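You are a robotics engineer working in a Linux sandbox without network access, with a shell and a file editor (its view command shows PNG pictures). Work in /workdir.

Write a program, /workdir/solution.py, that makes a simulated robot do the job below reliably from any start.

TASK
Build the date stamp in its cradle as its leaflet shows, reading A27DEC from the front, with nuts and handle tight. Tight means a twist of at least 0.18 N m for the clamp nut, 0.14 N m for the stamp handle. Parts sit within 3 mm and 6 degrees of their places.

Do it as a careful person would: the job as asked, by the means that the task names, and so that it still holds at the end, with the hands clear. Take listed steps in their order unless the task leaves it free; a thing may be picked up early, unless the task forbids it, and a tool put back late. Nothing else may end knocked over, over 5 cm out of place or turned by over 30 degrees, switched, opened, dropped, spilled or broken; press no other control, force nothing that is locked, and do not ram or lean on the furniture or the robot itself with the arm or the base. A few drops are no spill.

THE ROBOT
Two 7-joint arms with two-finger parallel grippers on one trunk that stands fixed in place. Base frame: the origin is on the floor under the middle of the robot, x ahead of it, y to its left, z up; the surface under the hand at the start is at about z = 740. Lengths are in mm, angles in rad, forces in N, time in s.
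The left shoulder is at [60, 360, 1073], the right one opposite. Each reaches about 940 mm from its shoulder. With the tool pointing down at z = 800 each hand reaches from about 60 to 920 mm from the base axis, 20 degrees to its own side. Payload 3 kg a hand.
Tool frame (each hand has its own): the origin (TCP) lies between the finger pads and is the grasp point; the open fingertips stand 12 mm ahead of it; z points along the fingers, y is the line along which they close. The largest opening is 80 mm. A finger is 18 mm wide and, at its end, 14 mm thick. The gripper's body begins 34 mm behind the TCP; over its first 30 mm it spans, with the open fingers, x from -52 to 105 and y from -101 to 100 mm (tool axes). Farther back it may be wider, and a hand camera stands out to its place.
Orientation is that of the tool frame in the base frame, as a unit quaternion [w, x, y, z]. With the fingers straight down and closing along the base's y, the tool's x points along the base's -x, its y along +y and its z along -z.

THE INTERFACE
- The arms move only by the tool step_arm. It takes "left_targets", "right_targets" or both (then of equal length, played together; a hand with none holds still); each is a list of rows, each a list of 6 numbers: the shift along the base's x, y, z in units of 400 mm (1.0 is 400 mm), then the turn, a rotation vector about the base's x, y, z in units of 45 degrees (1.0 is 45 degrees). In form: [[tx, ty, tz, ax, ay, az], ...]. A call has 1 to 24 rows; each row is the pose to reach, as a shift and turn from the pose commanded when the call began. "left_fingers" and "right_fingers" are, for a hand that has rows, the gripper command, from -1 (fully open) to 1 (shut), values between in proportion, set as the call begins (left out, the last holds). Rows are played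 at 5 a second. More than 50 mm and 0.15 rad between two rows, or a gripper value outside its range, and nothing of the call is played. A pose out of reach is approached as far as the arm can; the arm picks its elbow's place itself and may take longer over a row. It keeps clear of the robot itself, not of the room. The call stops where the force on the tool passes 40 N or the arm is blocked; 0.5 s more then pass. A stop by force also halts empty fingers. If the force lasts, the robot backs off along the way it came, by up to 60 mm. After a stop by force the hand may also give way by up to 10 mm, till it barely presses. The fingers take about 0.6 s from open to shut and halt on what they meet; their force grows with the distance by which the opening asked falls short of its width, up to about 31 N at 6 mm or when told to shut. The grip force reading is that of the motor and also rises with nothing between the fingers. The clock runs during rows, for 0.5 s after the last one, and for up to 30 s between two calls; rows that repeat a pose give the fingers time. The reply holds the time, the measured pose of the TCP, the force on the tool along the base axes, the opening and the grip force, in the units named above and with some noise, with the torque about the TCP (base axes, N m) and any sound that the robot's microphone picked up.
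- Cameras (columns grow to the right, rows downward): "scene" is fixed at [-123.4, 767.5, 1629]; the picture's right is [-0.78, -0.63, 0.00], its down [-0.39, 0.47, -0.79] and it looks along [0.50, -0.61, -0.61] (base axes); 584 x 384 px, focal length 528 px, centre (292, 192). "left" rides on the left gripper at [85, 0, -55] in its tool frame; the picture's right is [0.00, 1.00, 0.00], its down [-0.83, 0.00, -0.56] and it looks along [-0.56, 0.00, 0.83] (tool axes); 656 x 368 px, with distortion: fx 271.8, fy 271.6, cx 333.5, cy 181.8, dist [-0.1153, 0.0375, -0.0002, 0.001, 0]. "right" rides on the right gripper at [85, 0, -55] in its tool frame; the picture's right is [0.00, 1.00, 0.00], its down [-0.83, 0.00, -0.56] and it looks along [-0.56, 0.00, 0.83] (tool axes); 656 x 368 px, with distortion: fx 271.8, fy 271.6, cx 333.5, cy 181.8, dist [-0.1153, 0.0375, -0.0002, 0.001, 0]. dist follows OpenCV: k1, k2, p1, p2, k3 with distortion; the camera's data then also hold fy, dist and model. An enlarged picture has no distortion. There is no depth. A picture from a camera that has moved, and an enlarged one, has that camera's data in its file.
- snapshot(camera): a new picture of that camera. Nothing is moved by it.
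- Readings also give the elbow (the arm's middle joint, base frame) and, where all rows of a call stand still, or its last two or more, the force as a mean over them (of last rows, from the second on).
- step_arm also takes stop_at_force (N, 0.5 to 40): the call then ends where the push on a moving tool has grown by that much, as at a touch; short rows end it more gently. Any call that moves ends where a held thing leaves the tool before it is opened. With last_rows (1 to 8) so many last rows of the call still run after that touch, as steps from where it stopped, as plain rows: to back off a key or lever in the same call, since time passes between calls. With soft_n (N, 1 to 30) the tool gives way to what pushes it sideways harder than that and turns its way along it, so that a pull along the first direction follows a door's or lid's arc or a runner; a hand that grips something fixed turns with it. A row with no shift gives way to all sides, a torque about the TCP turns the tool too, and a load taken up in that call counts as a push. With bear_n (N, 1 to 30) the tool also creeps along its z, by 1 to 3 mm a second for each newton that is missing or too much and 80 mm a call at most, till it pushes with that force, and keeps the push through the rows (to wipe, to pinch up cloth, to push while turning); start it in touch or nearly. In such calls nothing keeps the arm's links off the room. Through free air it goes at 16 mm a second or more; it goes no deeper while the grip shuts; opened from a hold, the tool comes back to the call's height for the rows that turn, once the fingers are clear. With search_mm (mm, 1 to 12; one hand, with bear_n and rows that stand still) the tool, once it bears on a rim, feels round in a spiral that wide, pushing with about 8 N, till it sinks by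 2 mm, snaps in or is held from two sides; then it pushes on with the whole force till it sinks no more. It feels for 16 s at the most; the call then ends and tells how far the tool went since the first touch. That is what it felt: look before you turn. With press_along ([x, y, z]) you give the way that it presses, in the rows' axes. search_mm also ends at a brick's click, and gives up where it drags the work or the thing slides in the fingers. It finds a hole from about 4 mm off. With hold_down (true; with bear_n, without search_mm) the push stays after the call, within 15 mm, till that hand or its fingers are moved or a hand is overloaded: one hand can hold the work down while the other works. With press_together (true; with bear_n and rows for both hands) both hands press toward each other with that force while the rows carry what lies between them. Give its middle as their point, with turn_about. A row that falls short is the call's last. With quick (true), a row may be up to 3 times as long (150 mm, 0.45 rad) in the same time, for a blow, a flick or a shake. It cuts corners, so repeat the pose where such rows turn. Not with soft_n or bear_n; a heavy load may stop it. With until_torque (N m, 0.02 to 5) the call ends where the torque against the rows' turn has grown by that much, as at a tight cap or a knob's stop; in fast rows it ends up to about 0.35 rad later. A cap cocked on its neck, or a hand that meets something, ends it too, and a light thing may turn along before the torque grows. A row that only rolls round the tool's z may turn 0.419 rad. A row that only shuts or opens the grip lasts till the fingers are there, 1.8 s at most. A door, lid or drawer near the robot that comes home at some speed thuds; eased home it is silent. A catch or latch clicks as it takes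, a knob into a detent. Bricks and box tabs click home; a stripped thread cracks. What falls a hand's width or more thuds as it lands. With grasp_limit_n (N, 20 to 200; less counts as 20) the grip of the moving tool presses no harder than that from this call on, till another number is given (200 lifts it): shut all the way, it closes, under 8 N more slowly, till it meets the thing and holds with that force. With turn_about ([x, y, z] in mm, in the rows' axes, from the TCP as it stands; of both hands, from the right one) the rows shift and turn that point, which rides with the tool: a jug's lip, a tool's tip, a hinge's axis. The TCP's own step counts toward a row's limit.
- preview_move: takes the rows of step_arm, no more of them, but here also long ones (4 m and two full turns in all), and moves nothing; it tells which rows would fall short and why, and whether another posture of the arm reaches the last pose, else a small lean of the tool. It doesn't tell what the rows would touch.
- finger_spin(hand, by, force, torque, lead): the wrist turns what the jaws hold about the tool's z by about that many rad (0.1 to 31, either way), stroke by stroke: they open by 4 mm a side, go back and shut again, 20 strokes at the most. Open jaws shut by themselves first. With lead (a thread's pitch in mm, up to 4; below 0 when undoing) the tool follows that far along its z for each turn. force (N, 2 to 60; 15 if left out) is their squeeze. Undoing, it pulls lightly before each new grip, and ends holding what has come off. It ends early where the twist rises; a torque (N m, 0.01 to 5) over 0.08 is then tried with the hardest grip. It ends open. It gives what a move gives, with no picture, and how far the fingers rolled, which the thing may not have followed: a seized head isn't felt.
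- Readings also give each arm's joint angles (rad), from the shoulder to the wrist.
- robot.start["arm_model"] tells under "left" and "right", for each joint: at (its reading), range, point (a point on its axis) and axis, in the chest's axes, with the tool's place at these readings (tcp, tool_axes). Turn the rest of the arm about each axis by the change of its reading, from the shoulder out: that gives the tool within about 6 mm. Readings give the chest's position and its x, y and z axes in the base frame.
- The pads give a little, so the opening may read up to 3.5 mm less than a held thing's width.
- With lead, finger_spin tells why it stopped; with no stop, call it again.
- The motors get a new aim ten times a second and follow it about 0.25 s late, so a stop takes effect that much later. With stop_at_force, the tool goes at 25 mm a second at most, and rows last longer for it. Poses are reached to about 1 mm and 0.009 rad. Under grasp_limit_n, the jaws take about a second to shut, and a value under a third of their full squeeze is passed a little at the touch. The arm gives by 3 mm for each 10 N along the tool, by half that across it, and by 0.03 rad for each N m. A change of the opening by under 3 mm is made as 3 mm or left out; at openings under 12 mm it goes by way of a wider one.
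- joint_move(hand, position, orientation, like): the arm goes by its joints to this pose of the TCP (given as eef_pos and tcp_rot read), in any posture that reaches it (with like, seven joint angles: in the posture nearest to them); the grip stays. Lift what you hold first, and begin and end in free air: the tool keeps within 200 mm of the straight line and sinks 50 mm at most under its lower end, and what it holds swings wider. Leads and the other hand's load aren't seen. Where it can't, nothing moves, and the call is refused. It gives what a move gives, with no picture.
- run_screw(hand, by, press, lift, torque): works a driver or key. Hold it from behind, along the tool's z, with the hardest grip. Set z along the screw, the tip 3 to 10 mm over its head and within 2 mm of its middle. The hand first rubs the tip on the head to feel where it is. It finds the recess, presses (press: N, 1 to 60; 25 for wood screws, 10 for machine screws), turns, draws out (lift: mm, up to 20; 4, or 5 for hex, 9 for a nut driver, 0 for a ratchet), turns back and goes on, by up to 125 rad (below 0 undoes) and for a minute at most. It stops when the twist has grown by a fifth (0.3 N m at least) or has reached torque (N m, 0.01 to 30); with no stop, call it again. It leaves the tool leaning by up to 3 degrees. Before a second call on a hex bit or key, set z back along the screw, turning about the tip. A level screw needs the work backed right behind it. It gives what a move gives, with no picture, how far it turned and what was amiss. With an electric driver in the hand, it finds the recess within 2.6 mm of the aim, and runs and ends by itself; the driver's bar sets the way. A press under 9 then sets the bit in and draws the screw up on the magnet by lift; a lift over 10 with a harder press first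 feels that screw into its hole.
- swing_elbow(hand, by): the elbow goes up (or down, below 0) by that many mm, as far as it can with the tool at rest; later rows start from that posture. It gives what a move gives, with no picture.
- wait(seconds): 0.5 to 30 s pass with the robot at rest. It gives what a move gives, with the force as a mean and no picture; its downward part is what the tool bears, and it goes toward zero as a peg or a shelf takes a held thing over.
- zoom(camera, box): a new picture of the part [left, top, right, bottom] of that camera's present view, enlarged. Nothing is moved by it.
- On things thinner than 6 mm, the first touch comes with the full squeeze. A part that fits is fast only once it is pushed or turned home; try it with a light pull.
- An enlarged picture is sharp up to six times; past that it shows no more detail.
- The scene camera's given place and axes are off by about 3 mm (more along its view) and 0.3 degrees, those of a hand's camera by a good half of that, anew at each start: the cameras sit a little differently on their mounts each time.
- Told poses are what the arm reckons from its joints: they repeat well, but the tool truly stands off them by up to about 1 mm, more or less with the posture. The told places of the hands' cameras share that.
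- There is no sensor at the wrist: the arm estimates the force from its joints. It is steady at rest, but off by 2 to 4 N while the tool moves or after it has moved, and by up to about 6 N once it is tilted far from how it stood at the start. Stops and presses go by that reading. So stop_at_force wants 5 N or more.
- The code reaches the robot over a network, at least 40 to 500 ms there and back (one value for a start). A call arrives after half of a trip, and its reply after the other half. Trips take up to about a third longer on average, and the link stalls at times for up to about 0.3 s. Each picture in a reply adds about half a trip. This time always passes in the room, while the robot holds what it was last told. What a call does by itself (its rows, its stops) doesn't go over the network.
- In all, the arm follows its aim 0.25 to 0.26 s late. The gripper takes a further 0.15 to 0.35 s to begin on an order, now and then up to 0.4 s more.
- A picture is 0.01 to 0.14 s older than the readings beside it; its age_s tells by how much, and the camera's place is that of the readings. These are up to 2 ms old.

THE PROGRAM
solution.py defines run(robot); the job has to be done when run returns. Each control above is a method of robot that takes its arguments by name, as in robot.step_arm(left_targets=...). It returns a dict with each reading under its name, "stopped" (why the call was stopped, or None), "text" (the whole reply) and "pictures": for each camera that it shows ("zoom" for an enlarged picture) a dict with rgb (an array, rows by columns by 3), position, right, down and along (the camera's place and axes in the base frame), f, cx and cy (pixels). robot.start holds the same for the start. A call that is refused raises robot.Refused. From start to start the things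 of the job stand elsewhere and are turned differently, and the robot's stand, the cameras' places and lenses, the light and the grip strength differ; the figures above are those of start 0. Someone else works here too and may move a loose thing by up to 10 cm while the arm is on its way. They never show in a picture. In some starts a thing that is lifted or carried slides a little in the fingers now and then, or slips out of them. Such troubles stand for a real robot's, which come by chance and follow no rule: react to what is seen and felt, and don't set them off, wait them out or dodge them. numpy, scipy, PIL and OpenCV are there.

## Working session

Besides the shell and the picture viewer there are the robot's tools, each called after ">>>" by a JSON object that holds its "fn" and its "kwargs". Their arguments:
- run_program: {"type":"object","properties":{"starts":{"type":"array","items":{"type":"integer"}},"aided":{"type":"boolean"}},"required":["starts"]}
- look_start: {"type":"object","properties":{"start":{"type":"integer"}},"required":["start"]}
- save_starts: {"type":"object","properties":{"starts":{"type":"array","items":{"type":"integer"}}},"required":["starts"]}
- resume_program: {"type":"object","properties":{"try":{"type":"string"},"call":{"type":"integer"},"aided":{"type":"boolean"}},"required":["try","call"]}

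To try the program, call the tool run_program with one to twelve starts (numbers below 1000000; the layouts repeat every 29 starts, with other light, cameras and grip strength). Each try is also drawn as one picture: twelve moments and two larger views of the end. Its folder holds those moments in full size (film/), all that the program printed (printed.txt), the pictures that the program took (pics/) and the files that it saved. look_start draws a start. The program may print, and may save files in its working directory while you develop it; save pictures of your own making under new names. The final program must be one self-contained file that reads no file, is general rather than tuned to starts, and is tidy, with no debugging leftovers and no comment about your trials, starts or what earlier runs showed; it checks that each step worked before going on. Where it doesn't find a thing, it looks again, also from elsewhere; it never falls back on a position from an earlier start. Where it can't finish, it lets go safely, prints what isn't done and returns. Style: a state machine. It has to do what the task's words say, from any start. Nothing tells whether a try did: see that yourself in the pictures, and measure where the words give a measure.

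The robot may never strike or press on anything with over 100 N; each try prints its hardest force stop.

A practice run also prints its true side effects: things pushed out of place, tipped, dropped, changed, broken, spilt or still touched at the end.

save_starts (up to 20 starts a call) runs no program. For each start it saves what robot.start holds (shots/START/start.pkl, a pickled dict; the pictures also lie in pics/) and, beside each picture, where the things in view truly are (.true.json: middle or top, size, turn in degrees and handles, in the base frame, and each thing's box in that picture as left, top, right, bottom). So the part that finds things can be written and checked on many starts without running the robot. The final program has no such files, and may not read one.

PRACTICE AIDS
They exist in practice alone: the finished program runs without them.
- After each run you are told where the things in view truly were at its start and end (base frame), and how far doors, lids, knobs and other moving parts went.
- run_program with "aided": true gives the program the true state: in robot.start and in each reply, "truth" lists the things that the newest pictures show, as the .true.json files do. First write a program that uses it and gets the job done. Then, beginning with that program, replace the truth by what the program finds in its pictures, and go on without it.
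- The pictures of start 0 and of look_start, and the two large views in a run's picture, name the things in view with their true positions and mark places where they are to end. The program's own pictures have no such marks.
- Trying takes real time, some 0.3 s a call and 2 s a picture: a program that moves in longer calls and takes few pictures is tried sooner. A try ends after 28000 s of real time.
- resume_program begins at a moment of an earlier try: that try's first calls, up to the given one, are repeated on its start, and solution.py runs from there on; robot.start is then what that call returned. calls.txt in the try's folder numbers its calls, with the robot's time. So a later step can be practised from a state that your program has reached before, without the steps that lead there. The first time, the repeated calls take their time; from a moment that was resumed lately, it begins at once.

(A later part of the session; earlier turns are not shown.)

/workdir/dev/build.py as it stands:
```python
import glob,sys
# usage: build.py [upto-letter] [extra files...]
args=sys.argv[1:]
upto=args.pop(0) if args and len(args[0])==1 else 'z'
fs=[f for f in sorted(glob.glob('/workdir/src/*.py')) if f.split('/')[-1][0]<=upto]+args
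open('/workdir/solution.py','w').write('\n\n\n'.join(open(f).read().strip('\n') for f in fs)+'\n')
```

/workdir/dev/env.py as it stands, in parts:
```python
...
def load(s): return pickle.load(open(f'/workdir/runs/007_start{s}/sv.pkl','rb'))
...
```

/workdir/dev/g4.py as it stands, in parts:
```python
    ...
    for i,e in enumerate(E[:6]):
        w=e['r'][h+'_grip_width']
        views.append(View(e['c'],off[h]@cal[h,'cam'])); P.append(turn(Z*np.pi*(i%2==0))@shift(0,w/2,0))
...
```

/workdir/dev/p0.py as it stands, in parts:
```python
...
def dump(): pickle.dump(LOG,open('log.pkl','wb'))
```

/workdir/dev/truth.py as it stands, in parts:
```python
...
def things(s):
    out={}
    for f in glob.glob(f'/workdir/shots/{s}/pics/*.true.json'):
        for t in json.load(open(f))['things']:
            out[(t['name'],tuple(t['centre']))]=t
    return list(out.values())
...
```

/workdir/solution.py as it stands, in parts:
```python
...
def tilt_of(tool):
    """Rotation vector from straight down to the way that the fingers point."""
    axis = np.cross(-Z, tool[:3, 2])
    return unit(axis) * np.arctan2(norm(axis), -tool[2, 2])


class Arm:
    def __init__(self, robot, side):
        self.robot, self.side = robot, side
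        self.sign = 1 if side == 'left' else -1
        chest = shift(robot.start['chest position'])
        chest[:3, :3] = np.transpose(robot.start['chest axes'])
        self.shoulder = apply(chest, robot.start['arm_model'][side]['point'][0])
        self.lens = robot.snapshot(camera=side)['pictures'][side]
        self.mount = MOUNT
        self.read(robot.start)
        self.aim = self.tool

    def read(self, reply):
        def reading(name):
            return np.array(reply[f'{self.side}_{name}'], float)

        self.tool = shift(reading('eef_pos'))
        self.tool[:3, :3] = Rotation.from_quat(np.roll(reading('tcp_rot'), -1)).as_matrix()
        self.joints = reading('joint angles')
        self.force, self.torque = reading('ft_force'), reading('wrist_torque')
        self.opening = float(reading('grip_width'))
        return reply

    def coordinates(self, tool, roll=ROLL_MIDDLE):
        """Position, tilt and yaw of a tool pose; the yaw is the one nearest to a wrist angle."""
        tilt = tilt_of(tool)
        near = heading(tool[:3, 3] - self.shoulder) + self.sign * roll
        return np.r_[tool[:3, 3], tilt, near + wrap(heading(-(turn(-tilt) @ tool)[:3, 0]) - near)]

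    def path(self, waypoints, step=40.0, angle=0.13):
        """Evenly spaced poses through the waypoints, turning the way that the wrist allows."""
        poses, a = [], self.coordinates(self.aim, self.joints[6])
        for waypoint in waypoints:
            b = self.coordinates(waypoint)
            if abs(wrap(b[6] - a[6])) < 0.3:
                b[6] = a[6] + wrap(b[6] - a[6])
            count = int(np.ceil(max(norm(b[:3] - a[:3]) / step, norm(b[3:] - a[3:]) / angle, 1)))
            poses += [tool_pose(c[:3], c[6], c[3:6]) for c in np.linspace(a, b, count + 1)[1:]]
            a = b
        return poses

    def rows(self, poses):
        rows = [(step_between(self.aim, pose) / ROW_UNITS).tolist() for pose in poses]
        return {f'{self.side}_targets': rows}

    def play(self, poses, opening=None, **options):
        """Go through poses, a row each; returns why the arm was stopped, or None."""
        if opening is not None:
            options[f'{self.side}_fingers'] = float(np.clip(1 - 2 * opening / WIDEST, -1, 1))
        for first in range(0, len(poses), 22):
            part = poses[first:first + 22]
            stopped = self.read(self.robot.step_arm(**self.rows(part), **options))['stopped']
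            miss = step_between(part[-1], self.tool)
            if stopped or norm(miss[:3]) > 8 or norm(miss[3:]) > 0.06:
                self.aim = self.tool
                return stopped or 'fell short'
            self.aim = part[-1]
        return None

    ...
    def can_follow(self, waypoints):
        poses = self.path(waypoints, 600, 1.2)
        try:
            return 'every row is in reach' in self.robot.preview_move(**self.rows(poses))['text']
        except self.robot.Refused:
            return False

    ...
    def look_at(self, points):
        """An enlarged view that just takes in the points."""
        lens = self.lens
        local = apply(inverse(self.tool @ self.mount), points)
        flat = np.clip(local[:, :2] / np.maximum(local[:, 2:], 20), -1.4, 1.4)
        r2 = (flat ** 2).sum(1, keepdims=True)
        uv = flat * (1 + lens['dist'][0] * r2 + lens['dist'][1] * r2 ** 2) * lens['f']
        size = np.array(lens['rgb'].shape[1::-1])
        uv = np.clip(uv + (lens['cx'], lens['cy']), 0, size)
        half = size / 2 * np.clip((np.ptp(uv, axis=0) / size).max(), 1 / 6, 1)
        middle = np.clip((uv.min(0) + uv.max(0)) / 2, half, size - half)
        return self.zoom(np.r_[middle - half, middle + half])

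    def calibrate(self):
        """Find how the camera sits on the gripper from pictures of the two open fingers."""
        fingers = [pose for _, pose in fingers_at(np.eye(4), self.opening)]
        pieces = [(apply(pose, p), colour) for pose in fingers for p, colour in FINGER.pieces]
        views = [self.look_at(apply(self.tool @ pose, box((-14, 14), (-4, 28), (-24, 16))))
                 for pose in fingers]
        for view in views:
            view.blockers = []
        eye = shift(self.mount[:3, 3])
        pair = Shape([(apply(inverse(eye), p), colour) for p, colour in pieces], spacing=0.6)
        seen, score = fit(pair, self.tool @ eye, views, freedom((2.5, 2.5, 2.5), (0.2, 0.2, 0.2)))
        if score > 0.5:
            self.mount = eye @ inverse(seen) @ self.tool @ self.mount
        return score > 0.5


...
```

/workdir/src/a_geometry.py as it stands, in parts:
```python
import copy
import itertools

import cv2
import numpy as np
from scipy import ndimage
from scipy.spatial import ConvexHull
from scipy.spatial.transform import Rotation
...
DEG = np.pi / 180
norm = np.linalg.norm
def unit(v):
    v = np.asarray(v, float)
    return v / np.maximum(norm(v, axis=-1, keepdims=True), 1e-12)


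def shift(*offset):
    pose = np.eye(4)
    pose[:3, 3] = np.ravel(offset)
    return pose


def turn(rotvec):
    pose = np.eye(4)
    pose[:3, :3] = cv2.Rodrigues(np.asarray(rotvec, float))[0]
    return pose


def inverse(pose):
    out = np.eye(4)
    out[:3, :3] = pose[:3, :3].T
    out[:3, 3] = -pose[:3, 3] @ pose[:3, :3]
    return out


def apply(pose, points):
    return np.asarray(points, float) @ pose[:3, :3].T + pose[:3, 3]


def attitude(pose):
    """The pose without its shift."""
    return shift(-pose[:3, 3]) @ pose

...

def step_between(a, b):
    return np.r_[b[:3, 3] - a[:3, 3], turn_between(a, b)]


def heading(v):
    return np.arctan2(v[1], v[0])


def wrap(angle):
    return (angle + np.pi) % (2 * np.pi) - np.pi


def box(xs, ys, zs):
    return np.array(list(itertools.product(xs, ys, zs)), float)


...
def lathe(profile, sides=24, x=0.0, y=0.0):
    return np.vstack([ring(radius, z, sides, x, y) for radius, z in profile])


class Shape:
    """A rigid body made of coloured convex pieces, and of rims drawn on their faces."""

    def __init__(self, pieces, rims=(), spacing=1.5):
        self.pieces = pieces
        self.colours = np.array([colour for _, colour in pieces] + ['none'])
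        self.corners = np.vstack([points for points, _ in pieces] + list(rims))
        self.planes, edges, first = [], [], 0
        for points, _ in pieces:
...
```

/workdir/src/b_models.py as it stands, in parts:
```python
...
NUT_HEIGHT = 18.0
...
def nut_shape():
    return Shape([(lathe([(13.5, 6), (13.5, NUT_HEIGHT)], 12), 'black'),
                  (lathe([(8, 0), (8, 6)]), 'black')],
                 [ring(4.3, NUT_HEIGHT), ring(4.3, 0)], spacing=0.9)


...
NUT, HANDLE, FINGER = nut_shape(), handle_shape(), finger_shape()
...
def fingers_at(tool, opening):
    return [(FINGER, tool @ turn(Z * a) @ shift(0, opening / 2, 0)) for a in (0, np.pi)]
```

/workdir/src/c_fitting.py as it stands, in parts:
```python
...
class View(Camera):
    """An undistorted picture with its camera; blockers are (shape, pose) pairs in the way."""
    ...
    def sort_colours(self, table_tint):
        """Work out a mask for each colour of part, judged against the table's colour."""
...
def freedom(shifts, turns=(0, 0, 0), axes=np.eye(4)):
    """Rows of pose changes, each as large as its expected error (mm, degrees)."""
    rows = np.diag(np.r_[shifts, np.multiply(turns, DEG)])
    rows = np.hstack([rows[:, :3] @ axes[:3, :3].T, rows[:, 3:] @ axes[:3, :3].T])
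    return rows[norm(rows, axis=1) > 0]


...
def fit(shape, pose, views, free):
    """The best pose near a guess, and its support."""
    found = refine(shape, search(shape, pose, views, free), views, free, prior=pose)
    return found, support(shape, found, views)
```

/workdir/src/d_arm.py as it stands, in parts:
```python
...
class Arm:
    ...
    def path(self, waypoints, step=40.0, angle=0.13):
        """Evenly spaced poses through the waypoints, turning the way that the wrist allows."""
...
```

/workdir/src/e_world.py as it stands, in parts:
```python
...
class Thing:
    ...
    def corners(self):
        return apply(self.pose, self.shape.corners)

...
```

View /workdir/start0/pics/000_scene.png

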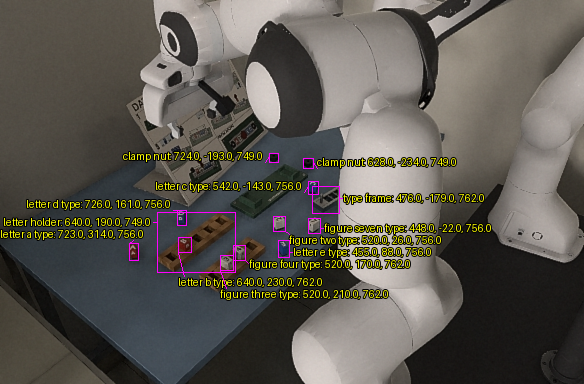

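```bash
cd /workdir && cat dev/truth.py | head -40; cat dev/collect.py; cat dev/mont.py; ls shots/0 shots/0/pics 2>/dev/null; python3 -c "
import pickle
d=pickle.load(open('runs/007_start1/sv.pkl','rb'))
for t in d['truth']: print(t)
" | cut -c1-250; cat runs/003_start0/calls.txt | head -5; ls runs/017_start0
```

```text
import json,glob,pickle
def things(s):
    out={}
    for f in glob.glob(f'/workdir/shots/{s}/pics/*.true.json'):
        for t in json.load(open(f))['things']:
            out[(t['name'],tuple(t['centre']))]=t
    return list(out.values())
if __name__=='__main__':
    for s in range(29):
        d=pickle.load(open(f'/workdir/shots/{s}/start.pkl','rb'))
        print('start',s,d['left_eef_pos'],d['left_tcp_rot'],d['right_eef_pos'],d['right_tcp_rot'],d['chest position'])
        for t in sorted(things(s),key=lambda t:t['name']):
            print('   ',t['name'],t['centre'],t['size'],t['yaw'],t['tilt'],t['foot_top_z'])
import numpy as np, pickle, cv2
from scipy.spatial.transform import Rotation as Rot
def Rq(q): return Rot.from_quat([q[1],q[2],q[3],q[0]]).as_matrix()
DOWN=np.diag([-1.,1,-1])
def Rz(a): return Rot.from_rotvec([0,0,a]).as_matrix()
def Ry(a): return Rot.from_rotvec([0,a,0]).as_matrix()
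def Rx(a): return Rot.from_rotvec([a,0,0]).as_matrix()
D=np.radians
class B:
    def __init__(s,robot): s.r=robot; s.last=robot.start; s.n=0
    def pose(s,h): return np.array(s.last[h+'_eef_pos']),Rq(s.last[h+'_tcp_rot'])
    def go(s,h,p,R,fingers=None,step=40,astep=.13,hold=1,**kw):
        for _ in range(5):
            p0,R0=s.pose(h)
            d=np.array(p,float)-p0; w=Rot.from_matrix(R@R0.T).as_rotvec()
            n=max(1,int(np.ceil(max(np.linalg.norm(d)/step,np.linalg.norm(w)/astep))))
            m=min(n,24-hold)
            rows=[list(np.r_[d/400,w/D(45)]*(i+1)/n) for i in range(m)]
            rows+=[rows[-1]]*hold
            a={h+'_targets':[[float(x) for x in r] for r in rows]}
            if fingers is not None: a[h+'_fingers']=fingers
            s.last=s.r.step_arm(**a,**kw)
            if m==n or s.last['stopped']: break
        return s.last
    def save(s,name,rep):
        pickle.dump(rep,open(name+'.pkl','wb'))
    def cam(s,h):
        p,R=s.pose(h)
        c=dict(s.r.start['pictures'][h]) if h in s.r.start['pictures'] else dict(f=271.8,fy=271.6,cx=333.5,cy=181.8,dist=np.array([-0.1153,0.0375,-0.0002,0.001,0]))
        c['position']=p+R@[85,0,-55]; c['right']=R@[0,1,0]; c['down']=R@[-.827,0,-.562]; c['along']=R@[-.562,0,.827]
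        return c
    def zoom(s,h,P,size):
        c=s.cam(h); d=np.array(P)-c['position']
        x,y,z=d@c['right'],d@c['down'],d@c['along']; x/=z;y/=z
        r2=x*x+y*y; k=1+c['dist'][0]*r2+c['dist'][1]*r2*r2
        u,v=c['cx']+c['f']*x*k,c['cy']+c['f']*y*k
        w=size/2*c['f']/z; hh=w*368/656
        r=s.r.zoom(camera=h,box=[int(max(0,u-w)),int(max(0,v-hh)),int(min(656,u+w)),int(min(368,v+hh))])
        pass
        return r
def tcp_for(P,R,dist):
    return np.array(P)-R@(np.array([85,0,-55])+dist*np.array([-.562,0,.827]))
def run(robot):
    b=B(robot); out=[]; known={}; done=set()
    def note(r):
        for t in r.get('truth') or []: known[(t['name'],tuple(t['centre']))]=t
    note(robot.start)
    def keep(h,tag,z):
        note(z); out.append(dict(h=h,tag=tag,r={k:v for k,v in b.last.items() if k!='pictures'},c=z['pictures']['zoom']))
    for (x,z,tilt),(yl,yr) in (((540,1040,20),(370,-160)),((540,1040,20),(110,-430)),((680,1060,5),(110,-430)),((680,1060,5),(370,-160))):
        order=(('left',yl),('right',yr)) if yl>200 else (('right',yr),('left',yl))
        for h,y in order: b.go(h,[x,y,z],Ry(D(tilt))@DOWN,hold=3)
        for h,y in order:
            zz=robot.zoom(camera=h,box=[115,5,552,250]); keep(h,'survey',zz)
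            c=zz['pictures']['zoom']
            if x<600 and abs(y)<200:
                p,R=b.pose(h)
                for s in (-1,1): keep(h,'finger',b.zoom(h,p+R@[0,s*48,0],65))
            for k,t in list(known.items()):
                if 'holder' in k[0] or 'rest' in k[0] or 'leaflet' in k[0] or (k in done and 'cover' not in k[0]): continue
                d=np.array(t['centre'])-c['position']; u=d@c['right']/(d@c['along'])*c['f']+c['cx']; v=d@c['down']/(d@c['along'])*c['f']+c['cy']
                m=40 if 'cover' in k[0] else 130
                if m<u<656-m and 25<v<345:
                    done.add(k); keep(h,k[0],b.zoom(h,t['centre'],350 if max(t['size'])>100 else 170 if max(t['size'])>50 else 140))
    b.save('sv',dict(shots=out,truth=list(known.values())))
import cv2,glob,numpy as np,sys
def mont(fs,cols=2,flip=True,gain=None,out='/workdir/dev/m.png',size=(656,368)):
    ims=[]
    for f in fs:
        im=cv2.imread(f) if isinstance(f,str) else f
        h,w=im.shape[:2]; k=min(size[0]/w,size[1]/h)
        im=cv2.resize(im,(int(w*k),int(h*k)),interpolation=cv2.INTER_AREA)
        if flip: im=im[::-1,::-1]
        g=gain or min(4,230/np.percentile(im,99.5))
        im=np.clip(im.astype(float)*g,0,255).astype(np.uint8)
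        o=np.zeros((size[1],size[0],3),np.uint8); o[:im.shape[0],:im.shape[1]]=im
        if isinstance(f,str): cv2.putText(o,f.split('/')[-1][:-4],(4,14),0,.45,(0,255,255),1)
        ims.append(o)
    while len(ims)%cols: ims.append(ims[0]*0)
    cv2.imwrite(out,np.vstack([np.hstack(ims[i:i+cols]) for i in range(0,len(ims),cols)]))
if __name__=='__main__':
    d=sys.argv[1]; a,b=int(sys.argv[2]),int(sys.argv[3])
    fs=[f for f in sorted(glob.glob(d+'/pics/*.png')) if a<=int(f.split('/')[-1].split('_')[0])<=b]
    mont(fs,int(sys.argv[4]) if len(sys.argv)>4 else 2,out=sys.argv[5] if len(sys.argv)>5 else '/workdir/dev/m.png')
shots/0:
pics
start.pkl

shots/0/pics:
000_left.json
000_left.png
000_left.true.json
000_right.json
000_right.png
000_right.true.json
000_scene.json
000_scene.png
000_scene.true.json
{'name': 'type frame', 'centre': [583.0, -244.0, 762.0], 'size': [172.0, 40.0, 44.0], 'yaw': -130.0, 'tilt': 0, 'foot_top_z': [740.0, 784.0]}
{'name': 'letter a type', 'centre': [658.0, 429.0, 756.0], 'size': [16.0, 24.0, 32.0], 'yaw': -33.0, 'tilt': 0, 'foot_top_z': [740.0, 772.0]}
{'name': 'figure two type', 'centre': [538.0, 186.0, 756.0], 'size': [16.0, 24.0, 32.0], 'yaw': -124.0, 'tilt': 0, 'foot_top_z': [740.0, 772.0]}
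{'name': 'figure seven type', 'centre': [625.0, 1.0, 756.0], 'size': [16.0, 24.0, 32.0], 'yaw': 83.0, 'tilt': 0, 'foot_top_z': [740.0, 772.0]}
{'name': 'letter d type', 'centre': [652.0, 353.0, 756.0], 'size': [16.0, 24.0, 32.0], 'yaw': 137.0, 'tilt': 0, 'foot_top_z': [740.0, 772.0]}
{'name': 'letter e type', 'centre': [852.0, 220.0, 756.0], 'size': [16.0, 24.0, 32.0], 'yaw': 152.0, 'tilt': 0, 'foot_top_z': [740.0, 772.0]}
{'name': 'letter c type', 'centre': [586.0, 351.0, 756.0], 'size': [16.0, 24.0, 32.0], 'yaw': -54.0, 'tilt': 0, 'foot_top_z': [740.0, 772.0]}
{'name': 'clear cover', 'centre': [752.0, -46.0, 760.0], 'size': [172.0, 36.0, 17.0], 'yaw': 12.0, 'tilt': 0, 'foot_top_z': [752.0, 769.0]}
{'name': 'clamp nut', 'centre': [818.0, -144.0, 749.0], 'size': [27.0, 27.0, 18.0], 'yaw': 37.0, 'tilt': 0, 'foot_top_z': [740.0, 758.0]}
{'name': 'clamp nut', 'centre': [787.0, -227.0, 749.0], 'size': [27.0, 27.0, 18.0], 'yaw': -159.0, 'tilt': 0, 'foot_top_z': [740.0, 758.0]}
{'name': 'stamp handle', 'centre': [785.0, -337.0, 776.0], 'size': [34.0, 34.0, 73.0], 'yaw': -106.0, 'tilt': 0, 'foot_top_z': [740.0, 813.0]}
{'name': 'figure three type', 'centre': [620.0, 260.0, 762.0], 'size': [16.0, 24.0, 32.0], 'yaw': -90.0, 'tilt': 0, 'foot_top_z': [746.0, 778.0]}
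{'name': 'figure four type', 'centre': [620.0, 220.0, 762.0], 'size': [16.0, 24.0, 32.0], 'yaw': -90.0, 'tilt': 0, 'foot_top_z': [746.0, 778.0]}
{'name': 'figure holder', 'centre': [620.0, 240.0, 749.0], 'size': [160.0, 56.0, 18.0], 'yaw': -90.0, 'tilt': 0, 'foot_top_z': [740.0, 758.0]}
{'name': 'cover rest', 'centre': [700.0, -295.0, 746.0], 'size': [110.0, 52.0, 12.0], 'yaw': -90.0, 'tilt': 0, 'foot_top_z': [740.0, 752.0]}
{'name': 'letter b type', 'centre': [740.0, 280.0, 762.0], 'size': [16.0, 24.0, 32.0], 'yaw': -90.0, 'tilt': 0, 'foot_top_z': [746.0, 778.0]}
{'name': 'letter holder', 'centre': [740.0, 240.0, 749.0], 'size': [200.0, 56.0, 18.0], 'yaw': -90.0, 'tilt': 0, 'foot_top_z': [740.0, 758.0]}
1 2.4 s step_arm
2 2.4 s snapshot
3 2.6 s zoom
4 2.8 s zoom
5 2.9 s zoom
calls.txt
film
film.png
pics
printed.txt
solution.py
```

```bash
cd /workdir && OMP_NUM_THREADS=1 python3 dev/w1.py 18
```

```text
18 45s [ 392 -640  976  492] MISSING figure seven type; FALSE type [502.97 143.46 756.53] 0.71; cra [636. -75. 740.  90.] 0.73 | cov0.64 fra0.77 han0.81 hol0.86 lea0.89 nut0.80 res0.82 typ0.69
```

View /workdir/dev/m.png

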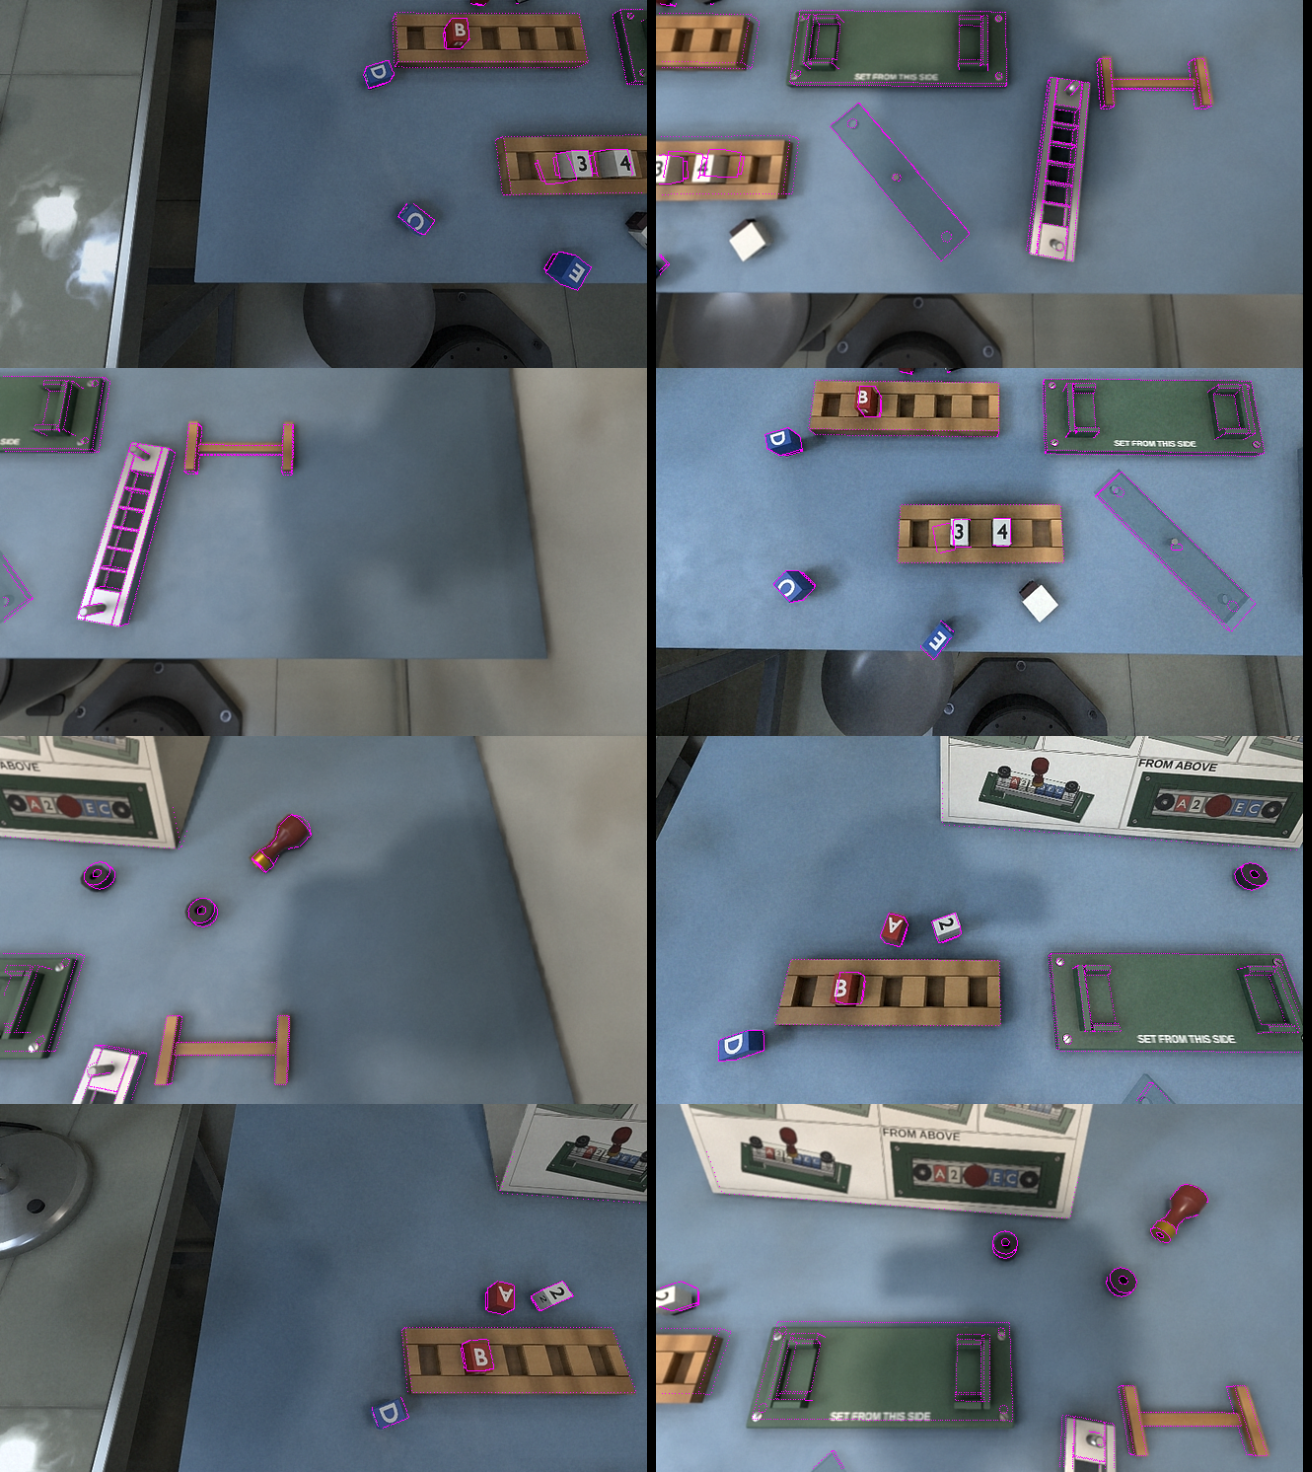

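```bash
cd /workdir && python3 - <<'E'
import sys; sys.path.insert(0,'dev')
from truth import things
import numpy as np
for s in range(29):
    T=things(s)
    o=[]
    for t in T:
        n=t['name']
        if n in('stamp handle','clear cover') or t['tilt']>2: o.append('%s %s y%d t%d'%(n.split()[-1] if 'type' not in n else n,[int(v) for v in t['centre']],t['yaw'],t['tilt']))
    h=[t for t in T if t['name']=='letter holder']
    print(s,[int(v) for v in h[0]['centre'][:2]] if h else '',len(T),'; '.join(o))
E
```

```text
0 [640, 190] 16 cover [557, -459, 759] y113 t7; handle [790, -415, 755] y85 t84
1  16 cover [752, -46, 760] y12 t0; handle [785, -337, 776] y-106 t0
2 [640, 240] 16 cover [463, -197, 748] y69 t0; handle [734, -361, 755] y-19 t84
3 [690, 240] 16 cover [598, -301, 757] y-139 t6; handle [677, -446, 755] y49 t84
4  16 cover [632, -259, 760] y-104 t0; handle [725, -483, 755] y33 t84
5  16 cover [538, -247, 751] y173 t3; handle [724, -303, 776] y-91 t0
6 [640, 240] 16 cover [569, -256, 760] y88 t5; handle [702, -366, 755] y96 t84
7 [690, 190] 16 cover [611, -374, 756] y-97 t28; handle [859, -409, 776] y-56 t0
8 [740, 290] 16 cover [615, -134, 748] y-170 t0; handle [780, -317, 755] y157 t84
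9  16 cover [490, -151, 748] y-109 t0; handle [823, -392, 755] y-67 t84
10  16 cover [600, -102, 760] y-122 t0; handle [739, -507, 755] y-38 t84
11 [690, 240] 16 cover [522, -221, 752] y168 t2; handle [873, -339, 755] y126 t84
12 [640, 240] 16 cover [484, -76, 748] y-171 t0; handle [595, -394, 776] y-114 t0
13 [690, 190] 16 cover [684, -260, 760] y79 t0; handle [696, -468, 776] y-116 t0
14 [640, 190] 16 cover [612, -311, 760] y-107 t0; handle [832, -397, 755] y139 t84
15  16 cover [497, -270, 748] y85 t0; handle [638, -476, 755] y5 t84
16 [740, 240] 16 cover [679, -5, 759] y-34 t7; handle [843, -422, 755] y160 t84
17 [590, 240] 16 cover [526, -51, 756] y97 t16; handle [732, -245, 755] y1 t84
18 [640, 190] 16 figure seven type [444, 54, 748] y-112 t90; cover [500, -81, 748] y-138 t0; handle [800, -383, 755] y136 t84
19  16 cover [612, -397, 748] y-29 t0; handle [830, -468, 755] y-65 t84
20 [690, 190] 16 cover [654, -59, 760] y-12 t0; handle [814, -476, 755] y105 t84
21  16 cover [679, -138, 759] y104 t11; handle [715, -437, 755] y70 t84
22 [590, 240] 16 cover [567, -368, 755] y72 t24; handle [733, -380, 755] y101 t84
23 [690, 190] 16 cover [550, -202, 748] y177 t0; handle [797, -295, 776] y-64 t0
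24  16 cover [575, -302, 758] y-18 t7; handle [700, -504, 755] y-166 t84
25  16 cover [714, -157, 760] y-91 t0; handle [813, -182, 755] y4 t84
26 [690, 240] 16 cover [685, -263, 754] y79 t21; handle [851, -346, 755] y53 t84
27 [740, 190] 16 cover [632, -57, 755] y130 t5; handle [804, -460, 755] y160 t84
28 [640, 240] 16 cover [721, -348, 748] y176 t0; handle [686, -489, 755] y-78 t84
```

```bash
cd /workdir && grep -E "over| in |down" runs/011_start0/printed.txt | cut -c1-110 | head -30; for r in 012 013 014 015; do echo == $r; head -c 1500 runs/${r}_start0/printed.txt | cut -c1-260 | head -8; done
```

```text
 down False [-0.45 -0.31  0.18 -0.25 -0.06  0.26] [0.7 0.5 0. ]
 over [-0.06  0.25  0.24 -0.1  -0.14  0.12] [ 1.7 -0.9 -2.3]
 in True [0.24 0.15 0.34 0.06 0.03 0.12] [ 1.3 -0.1 -1.4]
 down False [-0.4  -0.17  0.23  0.01  0.25 -0.16] [0.4 0.2 0.2]
 over [-0.77 -0.33 -0.09 -0.21 -0.11 -0.03] [-0.6 -0.5 -0.5]
 in True [ 0.33 -0.53  0.01 -0.05 -0.11 -0.03] [ 0.1 -1.3  0.3]
 down False [-0.59 -0.5  -1.04 -0.   -0.   -0.01] [1.4 0.3 0.9]
 over [-0.7   0.01 -0.38  0.02 -0.11  0.06] [ 1.1  0.6 -0.6]
 in True [ 0.3  -0.19 -0.28  0.02 -0.11  0.06] [ 1.1  0.3 -0.7]
 down False [-0.81 -0.06 -0.05 -0.12 -0.11 -0.52] [0.2 0.  0.3]
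 over [-0.22  0.36 -0.17  0.03 -0.19 -0.26] [ 0.3  0.  -0.7]
 in True [-0.22 -0.34 -0.57  0.03 -0.19 -0.26] [-0.2 -0.1  0.3]
 down False [-0.16  0.19  0.37  0.18  0.18  0.23] [-1.3 -1.9 -0.7]
 over [-0.32  0.42  0.11 -0.17  0.13  0.32] [-0.9 -2.4  0.1]
 in True [ 0.38  0.52  0.21 -0.17  0.13  0.32] [-1.3 -0.5 -0.3]
 down False [0.15 0.19 0.01 0.22 0.28 0.34] [ 1.7  0.3 -0.5]
 over [-0.48  0.31 -0.66 -0.17 -0.2   0.47] [ 1.2 -0.8 -1.1]
 in True [ 0.02  0.21 -0.86 -0.17 -0.2   0.47] [ 0.3 -0.6 -0.8]
 down False [-0.13 -0.16 -0.32 -0.12  0.22  0.03] [-0.1  0.   1.1]
 over [-0.53 -0.44 -0.19 -0.08 -0.04 -0.29] [ 0.6 -0.3 -2.2]
 in True [ 0.27  0.16 -0.79 -0.08 -0.04 -0.29] [ 0.2  0.8 -0.1]
cover
 down False [-0.41  0.19  0.11 -0.14  0.31  0.14] [ 1.2 -0.9  0.6]
 over [-0.28  0.06 -0.18 -0.05 -0.04  0.16] [ 0.7 -0.7 -2. ]
 in True [ 0.52 -0.34  0.12 -0.05 -0.04  0.16] [ 1.3 -1.2 -0.9]
 down True [-0.06  0.39 10.36  0.57 -0.14  0.13] [ 0.8  0.7 -1.9]
 over [ 0.24  0.38  0.11  0.04 -0.35 -0.2 ] [ 1.4  0.5 -1.1]
 in False [ 0.04 -0.12 -5.99  0.04 -0.35 -0.2 ] [ 0.6  0.7 -0.7]
== 012
seen [ 628.28 -233.1   740.33    3.15    0.  ] 0.78
 down False [ 0.02 -0.1   0.17 -0.41 -0.04  0.16] [ 0.9  0.1 -0.5]
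 shut 25.2 [ 0.9  0.1 -0.3]
 held [-0.32  0.1   0.26 -0.12 -0.39  0.16] [-0.34 -0.03  0.15  0.04 -0.29  0.21] 0.73
 over [-0.15 -0.06  0.05 -0.04  0.05  0.59] [ 2.2 -0.3 -1.3]
 in True [-0.05 -0.26  8.05 -0.04  0.17  0.02] [ 1.5 -0.6 -0.1]
nut [ 0.24 -0.14  8.01] [-75.69   0.28] 0.76
['fingers rolled: 3.002', 'strokes: 3'] [ 635.1 -149.1  820.9] [128.3  179.53] 39.5 [ 0.3  0.5 -1.6] [-0.01  0.01  0.02] 282.7
== 013
Traceback (most recent call last):
  File "solution.py", line 672, in run
    over(); goto(R,T,860)
    ~~~~^^
== 014
nut [ 0.08 -0.19 -0.9 ] 0.74
frame [634.18 -74.85 760.14 -90.01   0.55] 0.5
cover [634.44 -74.94 794.04 -89.78   5.82] 0.49
['fingers rolled: 2.967', 'strokes: 3', 'stopped: the twist at the wrist rose to the torque asked for'] [ 634.5 -148.3  814.8] [-56.21 180.  ] 41.6 [ 1.6  0.3 -1.7] [ 0.06  0.18 -0.07] 470.3 ['stopped', 'text', 'fingers rolled', 'strokes', 'pictures']
nut [ 0.42 -0.25 -1.04] 0.76
frame [634.61 -75.4  760.43 -90.23   0.59] 0.5
cover [635.23 -74.76 794.64 -89.78   4.27] 0.38
== 015
['fingers rolled: 7.994', 'strokes: 4'] [-0.02 -0.56  1.32 13.75  0.73] 0.84 815.7 415.7
seen [ 723.88 -192.97  740.34   29.05    0.  ] 0.82
 down False [ 0.42  0.67  2.06  0.47  0.07 -0.11] [-0.4 -0.6  2.8]
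 shut 25.2 [-0.2 -0.4  3.5]
 held [ 0.51 -0.39  1.95  0.38  0.28 -0.11] [ 0.64 -0.17  1.88  0.55  0.32 -0.07] 0.77
 over [-0.12  0.09  0.11  0.13 -0.13 -0.16] [ 0.6 -0.7 -0.2]
 in True [-0.22  0.59  7.71  0.02 -0.24 -0.16] [ 0.8 -1.3  1.4]
['fingers rolled: 17.279', 'strokes: 7'] [0.26 0.39 4.54 7.58 0.74] 1.99 819.4 495.9
```

```bash
cd /workdir && python3 - <<'E'
import re
def sub(f,a,b):
    s=open(f).read(); assert s.count(a)==1,(f,a,s.count(a)); open(f,'w').write(s.replace(a,b))
open('dev/ed.py','w').write('''def sub(f,a,b):
    import glob
    f=glob.glob('/workdir/src/'+f+'*')[0] if len(f)==1 else f
    s=open(f).read(); assert s.count(a)==1,(f,a,s.count(a)); open(f,'w').write(s.replace(a,b))
''')
sub('src/b_models.py',"""    return Shape([(lathe([(13.5, 6), (13.5, NUT_HEIGHT)], 12), 'black'),
                  (lathe([(8, 0), (8, 6)]), 'black')],""","""    rim = apply(turn(Z * 15 * DEG), lathe([(13.5, 6), (13.5, NUT_HEIGHT)], 12))
    return Shape([(rim, 'black'), (lathe([(8, 0), (8, 6)]), 'black')],""")
sub('src/a_geometry.py',"""import copy
import itertools
""","""import copy
import enum
import functools
import itertools
import re
from collections import namedtuple
""")
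sub('src/a_geometry.py',"""def step_between(a, b):""","""def raised(pose, height):
    return shift(0, 0, height) @ pose


def step_between(a, b):""")
sub('src/a_geometry.py',"""    return np.asarray(points, float) @ pose[:3, :3].T + pose[:3, 3]
""","""    return np.asarray(points, float) @ pose[:3, :3].T + pose[:3, 3]


def apply_each(poses, points):
    return points @ poses[:, :3, :3].transpose(0, 2, 1) + poses[:, None, :3, 3]
""")
sub('src/a_geometry.py',"""def shift(*offset):""","""def dot(a, b):
    return (a * b).sum(-1)


def shift(*offset):""")
sub('src/a_geometry.py',"""class Shape:""","""def skin(corners, spacing):
    \"\"\"Points spread over the convex hull of the corners.\"\"\"
    planes = ConvexHull(corners).equations
    grid = box(*(np.linspace(low, high, int((high - low) / spacing) + 2)
                 for low, high in zip(corners.min(0), corners.max(0))))
    beyond = grid @ planes[:, :3].T + planes[:, 3]
    onto = grid - beyond.max(1)[:, None] * planes[beyond.argmax(1), :3]
    return np.vstack([corners, onto[abs(beyond.max(1)) < spacing / 2]])


class Shape:""")
E
cat > src/d_arm.py <<'E'
# ---------------------------------------------------------------------------
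# An arm with its gripper and its camera
# ---------------------------------------------------------------------------

DOWN = turn(Y * np.pi)
MOUNT = shift(85, 0, -55) @ turn(-Y * np.arcsin(0.5625)) @ turn(Z * np.pi / 2)
WIDE_FRAME = (70, 0, 586, 290)   # the part of a hand's picture that the gripper leaves free
ROW_UNITS = np.repeat([400, 45 * DEG], 3)
WIDEST = 80.0
UPPER_ARM, FOREARM, FOREARM_CRANK = 326.6, 392.7, 12.1 * DEG
WRIST_OFFSET, TOOL_LENGTH = 88.0, 207.0
ROLL_MIDDLE = -45 * DEG          # middle of the last joint's range


def tool_pose(position, yaw=0.0, tilt=(0, 0, 0)):
    return shift(position) @ turn(tilt) @ turn(Z * yaw) @ DOWN


def tilt_of(tool):
    """Rotation vector from straight down to the way that the fingers point."""
    axis = np.cross(-Z, tool[:3, 2])
    return unit(axis) * np.arctan2(norm(axis), -tool[2, 2])


def ramp(value, easy, limit):
    """A cost that is 0 on the easy side, rises to 1 at the limit and is infinite past it."""
    share = np.maximum((value - easy) / (limit - easy), 0)
    return np.where(share > 1, np.inf, share ** 2)


class Arm:
    def __init__(self, robot, side):
        self.robot, self.side = robot, side
        self.sign = 1 if side == 'left' else -1
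        chest = shift(robot.start['chest position'])
        chest[:3, :3] = np.transpose(robot.start['chest axes'])
        self.shoulder = apply(chest, robot.start['arm_model'][side]['point'][0])
        self.home = tool_pose((450, self.sign * 480, 1000))
        self.lens = robot.snapshot(camera=side)['pictures'][side]
        self.mount, self.table_tint = MOUNT, None
        self.read(robot.start)

    def read(self, reply):
        def reading(name):
            return np.array(reply[f'{self.side}_{name}'], float)

        self.tool = shift(reading('eef_pos'))
        self.tool[:3, :3] = Rotation.from_quat(np.roll(reading('tcp_rot'), -1)).as_matrix()
        self.roll = reading('joint angles')[6]
        self.opening = float(reading('grip_width'))
        return reply

    def posture(self, tools):
        """With the elbow up: the arm's stretch, and the last three joints' angles."""
        x, z = tools[..., :3, 0], tools[..., :3, 2]
        hub = tools[..., :3, 3] - TOOL_LENGTH * z - self.shoulder
        forearm = unit(hub)
        for _ in range(4):
            out = unit(forearm - z * dot(forearm, z)[..., None])
            wrist = hub - WRIST_OFFSET * out
            stretch = norm(wrist, axis=-1, keepdims=True)
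            cosine = (FOREARM ** 2 + stretch ** 2 - UPPER_ARM ** 2) / (2 * FOREARM * stretch)
            dip = np.arccos(np.minimum(cosine, 1)) + FOREARM_CRANK - np.arcsin(unit(wrist)[..., 2:])
            ahead = unit(wrist * [1, 1, 0])
            forearm = ahead * np.cos(dip) - Z * np.sin(dip)
        aside = np.cross(Z, ahead)
        swivel = np.arctan2(dot(z, aside), dot(z, np.cross(aside, forearm)))
        bend = np.arccos(np.clip(dot(z, forearm), -1, 1))
        roll = self.sign * np.arctan2(dot(x, np.cross(z, out)), -dot(x, out))
        return stretch[..., 0], swivel, bend, ROLL_MIDDLE + wrap(roll - ROLL_MIDDLE)

    def strain(self, tools, slack=0.0):
        """How near tool poses are to the arm's limits; infinite for those out of reach."""
        stretch, swivel, bend, roll = self.posture(tools)
        return (ramp(stretch, 640, 696 + 2 * slack) + ramp(stretch, 380, 300 - 2 * slack)
                + ramp(abs(swivel) / DEG, 45, 100 + slack) + ramp(bend / DEG, 50, 30 - slack)
                + ramp(abs(roll - ROLL_MIDDLE) / DEG, 90, 148 + slack))

    def coordinates(self, tool, roll=ROLL_MIDDLE):
        """Position, tilt and yaw of a tool pose; the yaw is the one nearest to a wrist angle."""
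        position, tilt = tool[:3, 3], tilt_of(tool)
        near = heading(position - self.shoulder)
        near += self.sign * (roll - self.posture(tool_pose(position, near, tilt))[3])
        return np.r_[position, tilt, near + wrap(heading(-(turn(-tilt) @ tool)[:3, 0]) - near)]

    def path(self, waypoints, step=40.0, angle=0.13):
        """Evenly spaced poses through the waypoints, turning the way that the wrist allows."""
        poses, a = [], self.coordinates(self.tool, self.roll)
        for waypoint in waypoints:
            b = self.coordinates(waypoint)
            if abs(wrap(b[6] - a[6])) < 0.3 and norm(b[:2] - a[:2]) < 20:
                b[6] = a[6] + wrap(b[6] - a[6])
            count = int(np.ceil(max(norm(b[:3] - a[:3]) / step, norm(b[3:] - a[3:]) / angle, 1)))
            poses += [tool_pose(c[:3], c[6], c[3:6]) for c in np.linspace(a, b, count + 1)[1:]]
            poses.append(waypoint)
            a = b
        return poses

    def rows(self, poses):
        rows = [(step_between(self.tool, pose) / ROW_UNITS).tolist() for pose in poses]
        return {f'{self.side}_targets': rows}

    def play(self, poses, opening=None, **options):
        """Go through poses, a row each; returns why the arm was stopped, or None."""
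        if opening is not None:
            options[f'{self.side}_fingers'] = float(np.clip(1 - 2 * opening / WIDEST, -1, 1))
        for first in range(0, len(poses), 24):
            part = poses[first:first + 24]
            stopped = self.read(self.robot.step_arm(**self.rows(part), **options))['stopped']
            miss = step_between(part[-1], self.tool)
            if stopped or norm(miss[:3]) > 8 or norm(miss[3:]) > 0.06:
                return stopped or 'the arm fell short'
        return None

    def move(self, *waypoints, step=40.0, **options):
        return self.play(self.path(waypoints, step), **options)

    def set_fingers(self, opening):
        self.play([self.tool] * 5, opening)

    def can_reach(self, tool):
        rows = self.rows(self.path([raised(tool, 60), tool], 600, 1.2))
        try:
            return 'every row is in reach' in self.robot.preview_move(**rows)['text']
        except self.robot.Refused:
            return False

    def zoom(self, frame):
        picture = self.robot.zoom(camera=self.side, box=[int(v) for v in frame])['pictures']['zoom']
        return View(picture, self.tool @ self.mount, fingers_at(self.tool, self.opening))

    def look_around(self):
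        return self.zoom(WIDE_FRAME).sort_colours(self.table_tint)

    def look_at(self, points):
        """An enlarged view that just takes in the points."""
        lens = self.lens
        local = apply(inverse(self.tool @ self.mount), points)
        flat = np.clip(local[:, :2] / np.maximum(local[:, 2:], 20), -1.4, 1.4)
        r2 = (flat ** 2).sum(1, keepdims=True)
        uv = flat * (1 + lens['dist'][0] * r2 + lens['dist'][1] * r2 ** 2) * lens['f']
        size = np.array(lens['rgb'].shape[1::-1])
        uv = np.clip(uv + (lens['cx'], lens['cy']), 0, size)
        half = size / 2 * np.clip((np.ptp(uv, axis=0) / size).max(), 1 / 6, 1)
        middle = np.clip((uv.min(0) + uv.max(0)) / 2, half, size - half)
        return self.zoom(np.r_[middle - half, middle + half])

    def calibrate(self):
        """Find how the camera sits on the gripper from pictures of the two open fingers."""
        fingers = [pose for _, pose in fingers_at(np.eye(4), self.opening)]
        pieces = [(apply(pose, p), colour) for pose in fingers for p, colour in FINGER.pieces]
        views = [self.look_at(apply(self.tool @ pose, box((-14, 14), (-4, 28), (-24, 16))))
                 for pose in fingers]
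        for view in views:
            view.blockers = []
        eye = shift(self.mount[:3, 3])
        pair = Shape([(apply(inverse(eye), p), colour) for p, colour in pieces], spacing=0.6)
        seen, score = fit(pair, self.tool @ eye, views, freedom((2.5, 2.5, 2.5), (0.2, 0.2, 0.2)))
        if score > 0.5:
            self.mount = eye @ inverse(seen) @ self.tool @ self.mount
        return score > 0.5
E
cat > dev/p8.py <<'E'
import pickle
np.set_printoptions(suppress=True,precision=2,linewidth=170)
def run(robot):
    L,R=Arm(robot,'left'),Arm(robot,'right'); known={}; shots=[]; prev=[]; moves=[]
    def note(r):
        for t in r.get('truth') or []: known[(t['name'],tuple(t['centre']))]=t
    for a in (L,R):
        print(a.move(a.home,opening=80),a.calibrate(),step_between(MOUNT,a.mount)*[1,1,1,57,57,57])
    for a in (L,R):
        ys=(370,110) if a is L else (-430,-160)
        for x,tilt,y in ((480,22,ys[0]),(620,5,ys[0]),(620,5,ys[1]),(480,22,ys[1])):
            T=tool_pose((x,y,1140),0,Y*tilt*DEG)@shift(-MOUNT[:3,3])
            st=a.move(T)
            if st: print(st)
            r=robot.zoom(camera=a.side,box=list(WIDE_FRAME)); note(r)
            shots.append(dict(side=a.side,c=r['pictures']['zoom'],tool=a.tool,mount=a.mount,opening=a.opening))
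        a.move(a.home)
    rng=np.random.default_rng(int(abs(robot.start['left_eef_pos'][0])*10))
    for a in (L,R):
        while len([p for p in prev if p[0]==a.side])<60:
            r,h=rng.uniform(380,880),rng.uniform(-.9,.25)*a.sign; d=rng.uniform(0,6.28)
            T=tool_pose((60+r*np.cos(h),a.sign*360+r*np.sin(h),rng.uniform(755,860)),rng.uniform(0,6.28),np.array([np.cos(d),np.sin(d),0])*rng.uniform(0,62)*DEG)
            if not np.isfinite(a.strain(T,14)) or a.strain(T)<.35: continue
            try: txt=robot.preview_move(**a.rows(a.path([raised(T,60),T],600,1.2)))['text']
            except robot.Refused as e: txt='REFUSED '+str(e)
            prev.append((a.side,T,a.posture(T),txt))
    pickle.dump(dict(shots=shots,truth=list(known.values()),prev=prev),open('sv.pkl','wb'))
E
python3 dev/build.py d dev/p8.py
```

```text
(no output)
```

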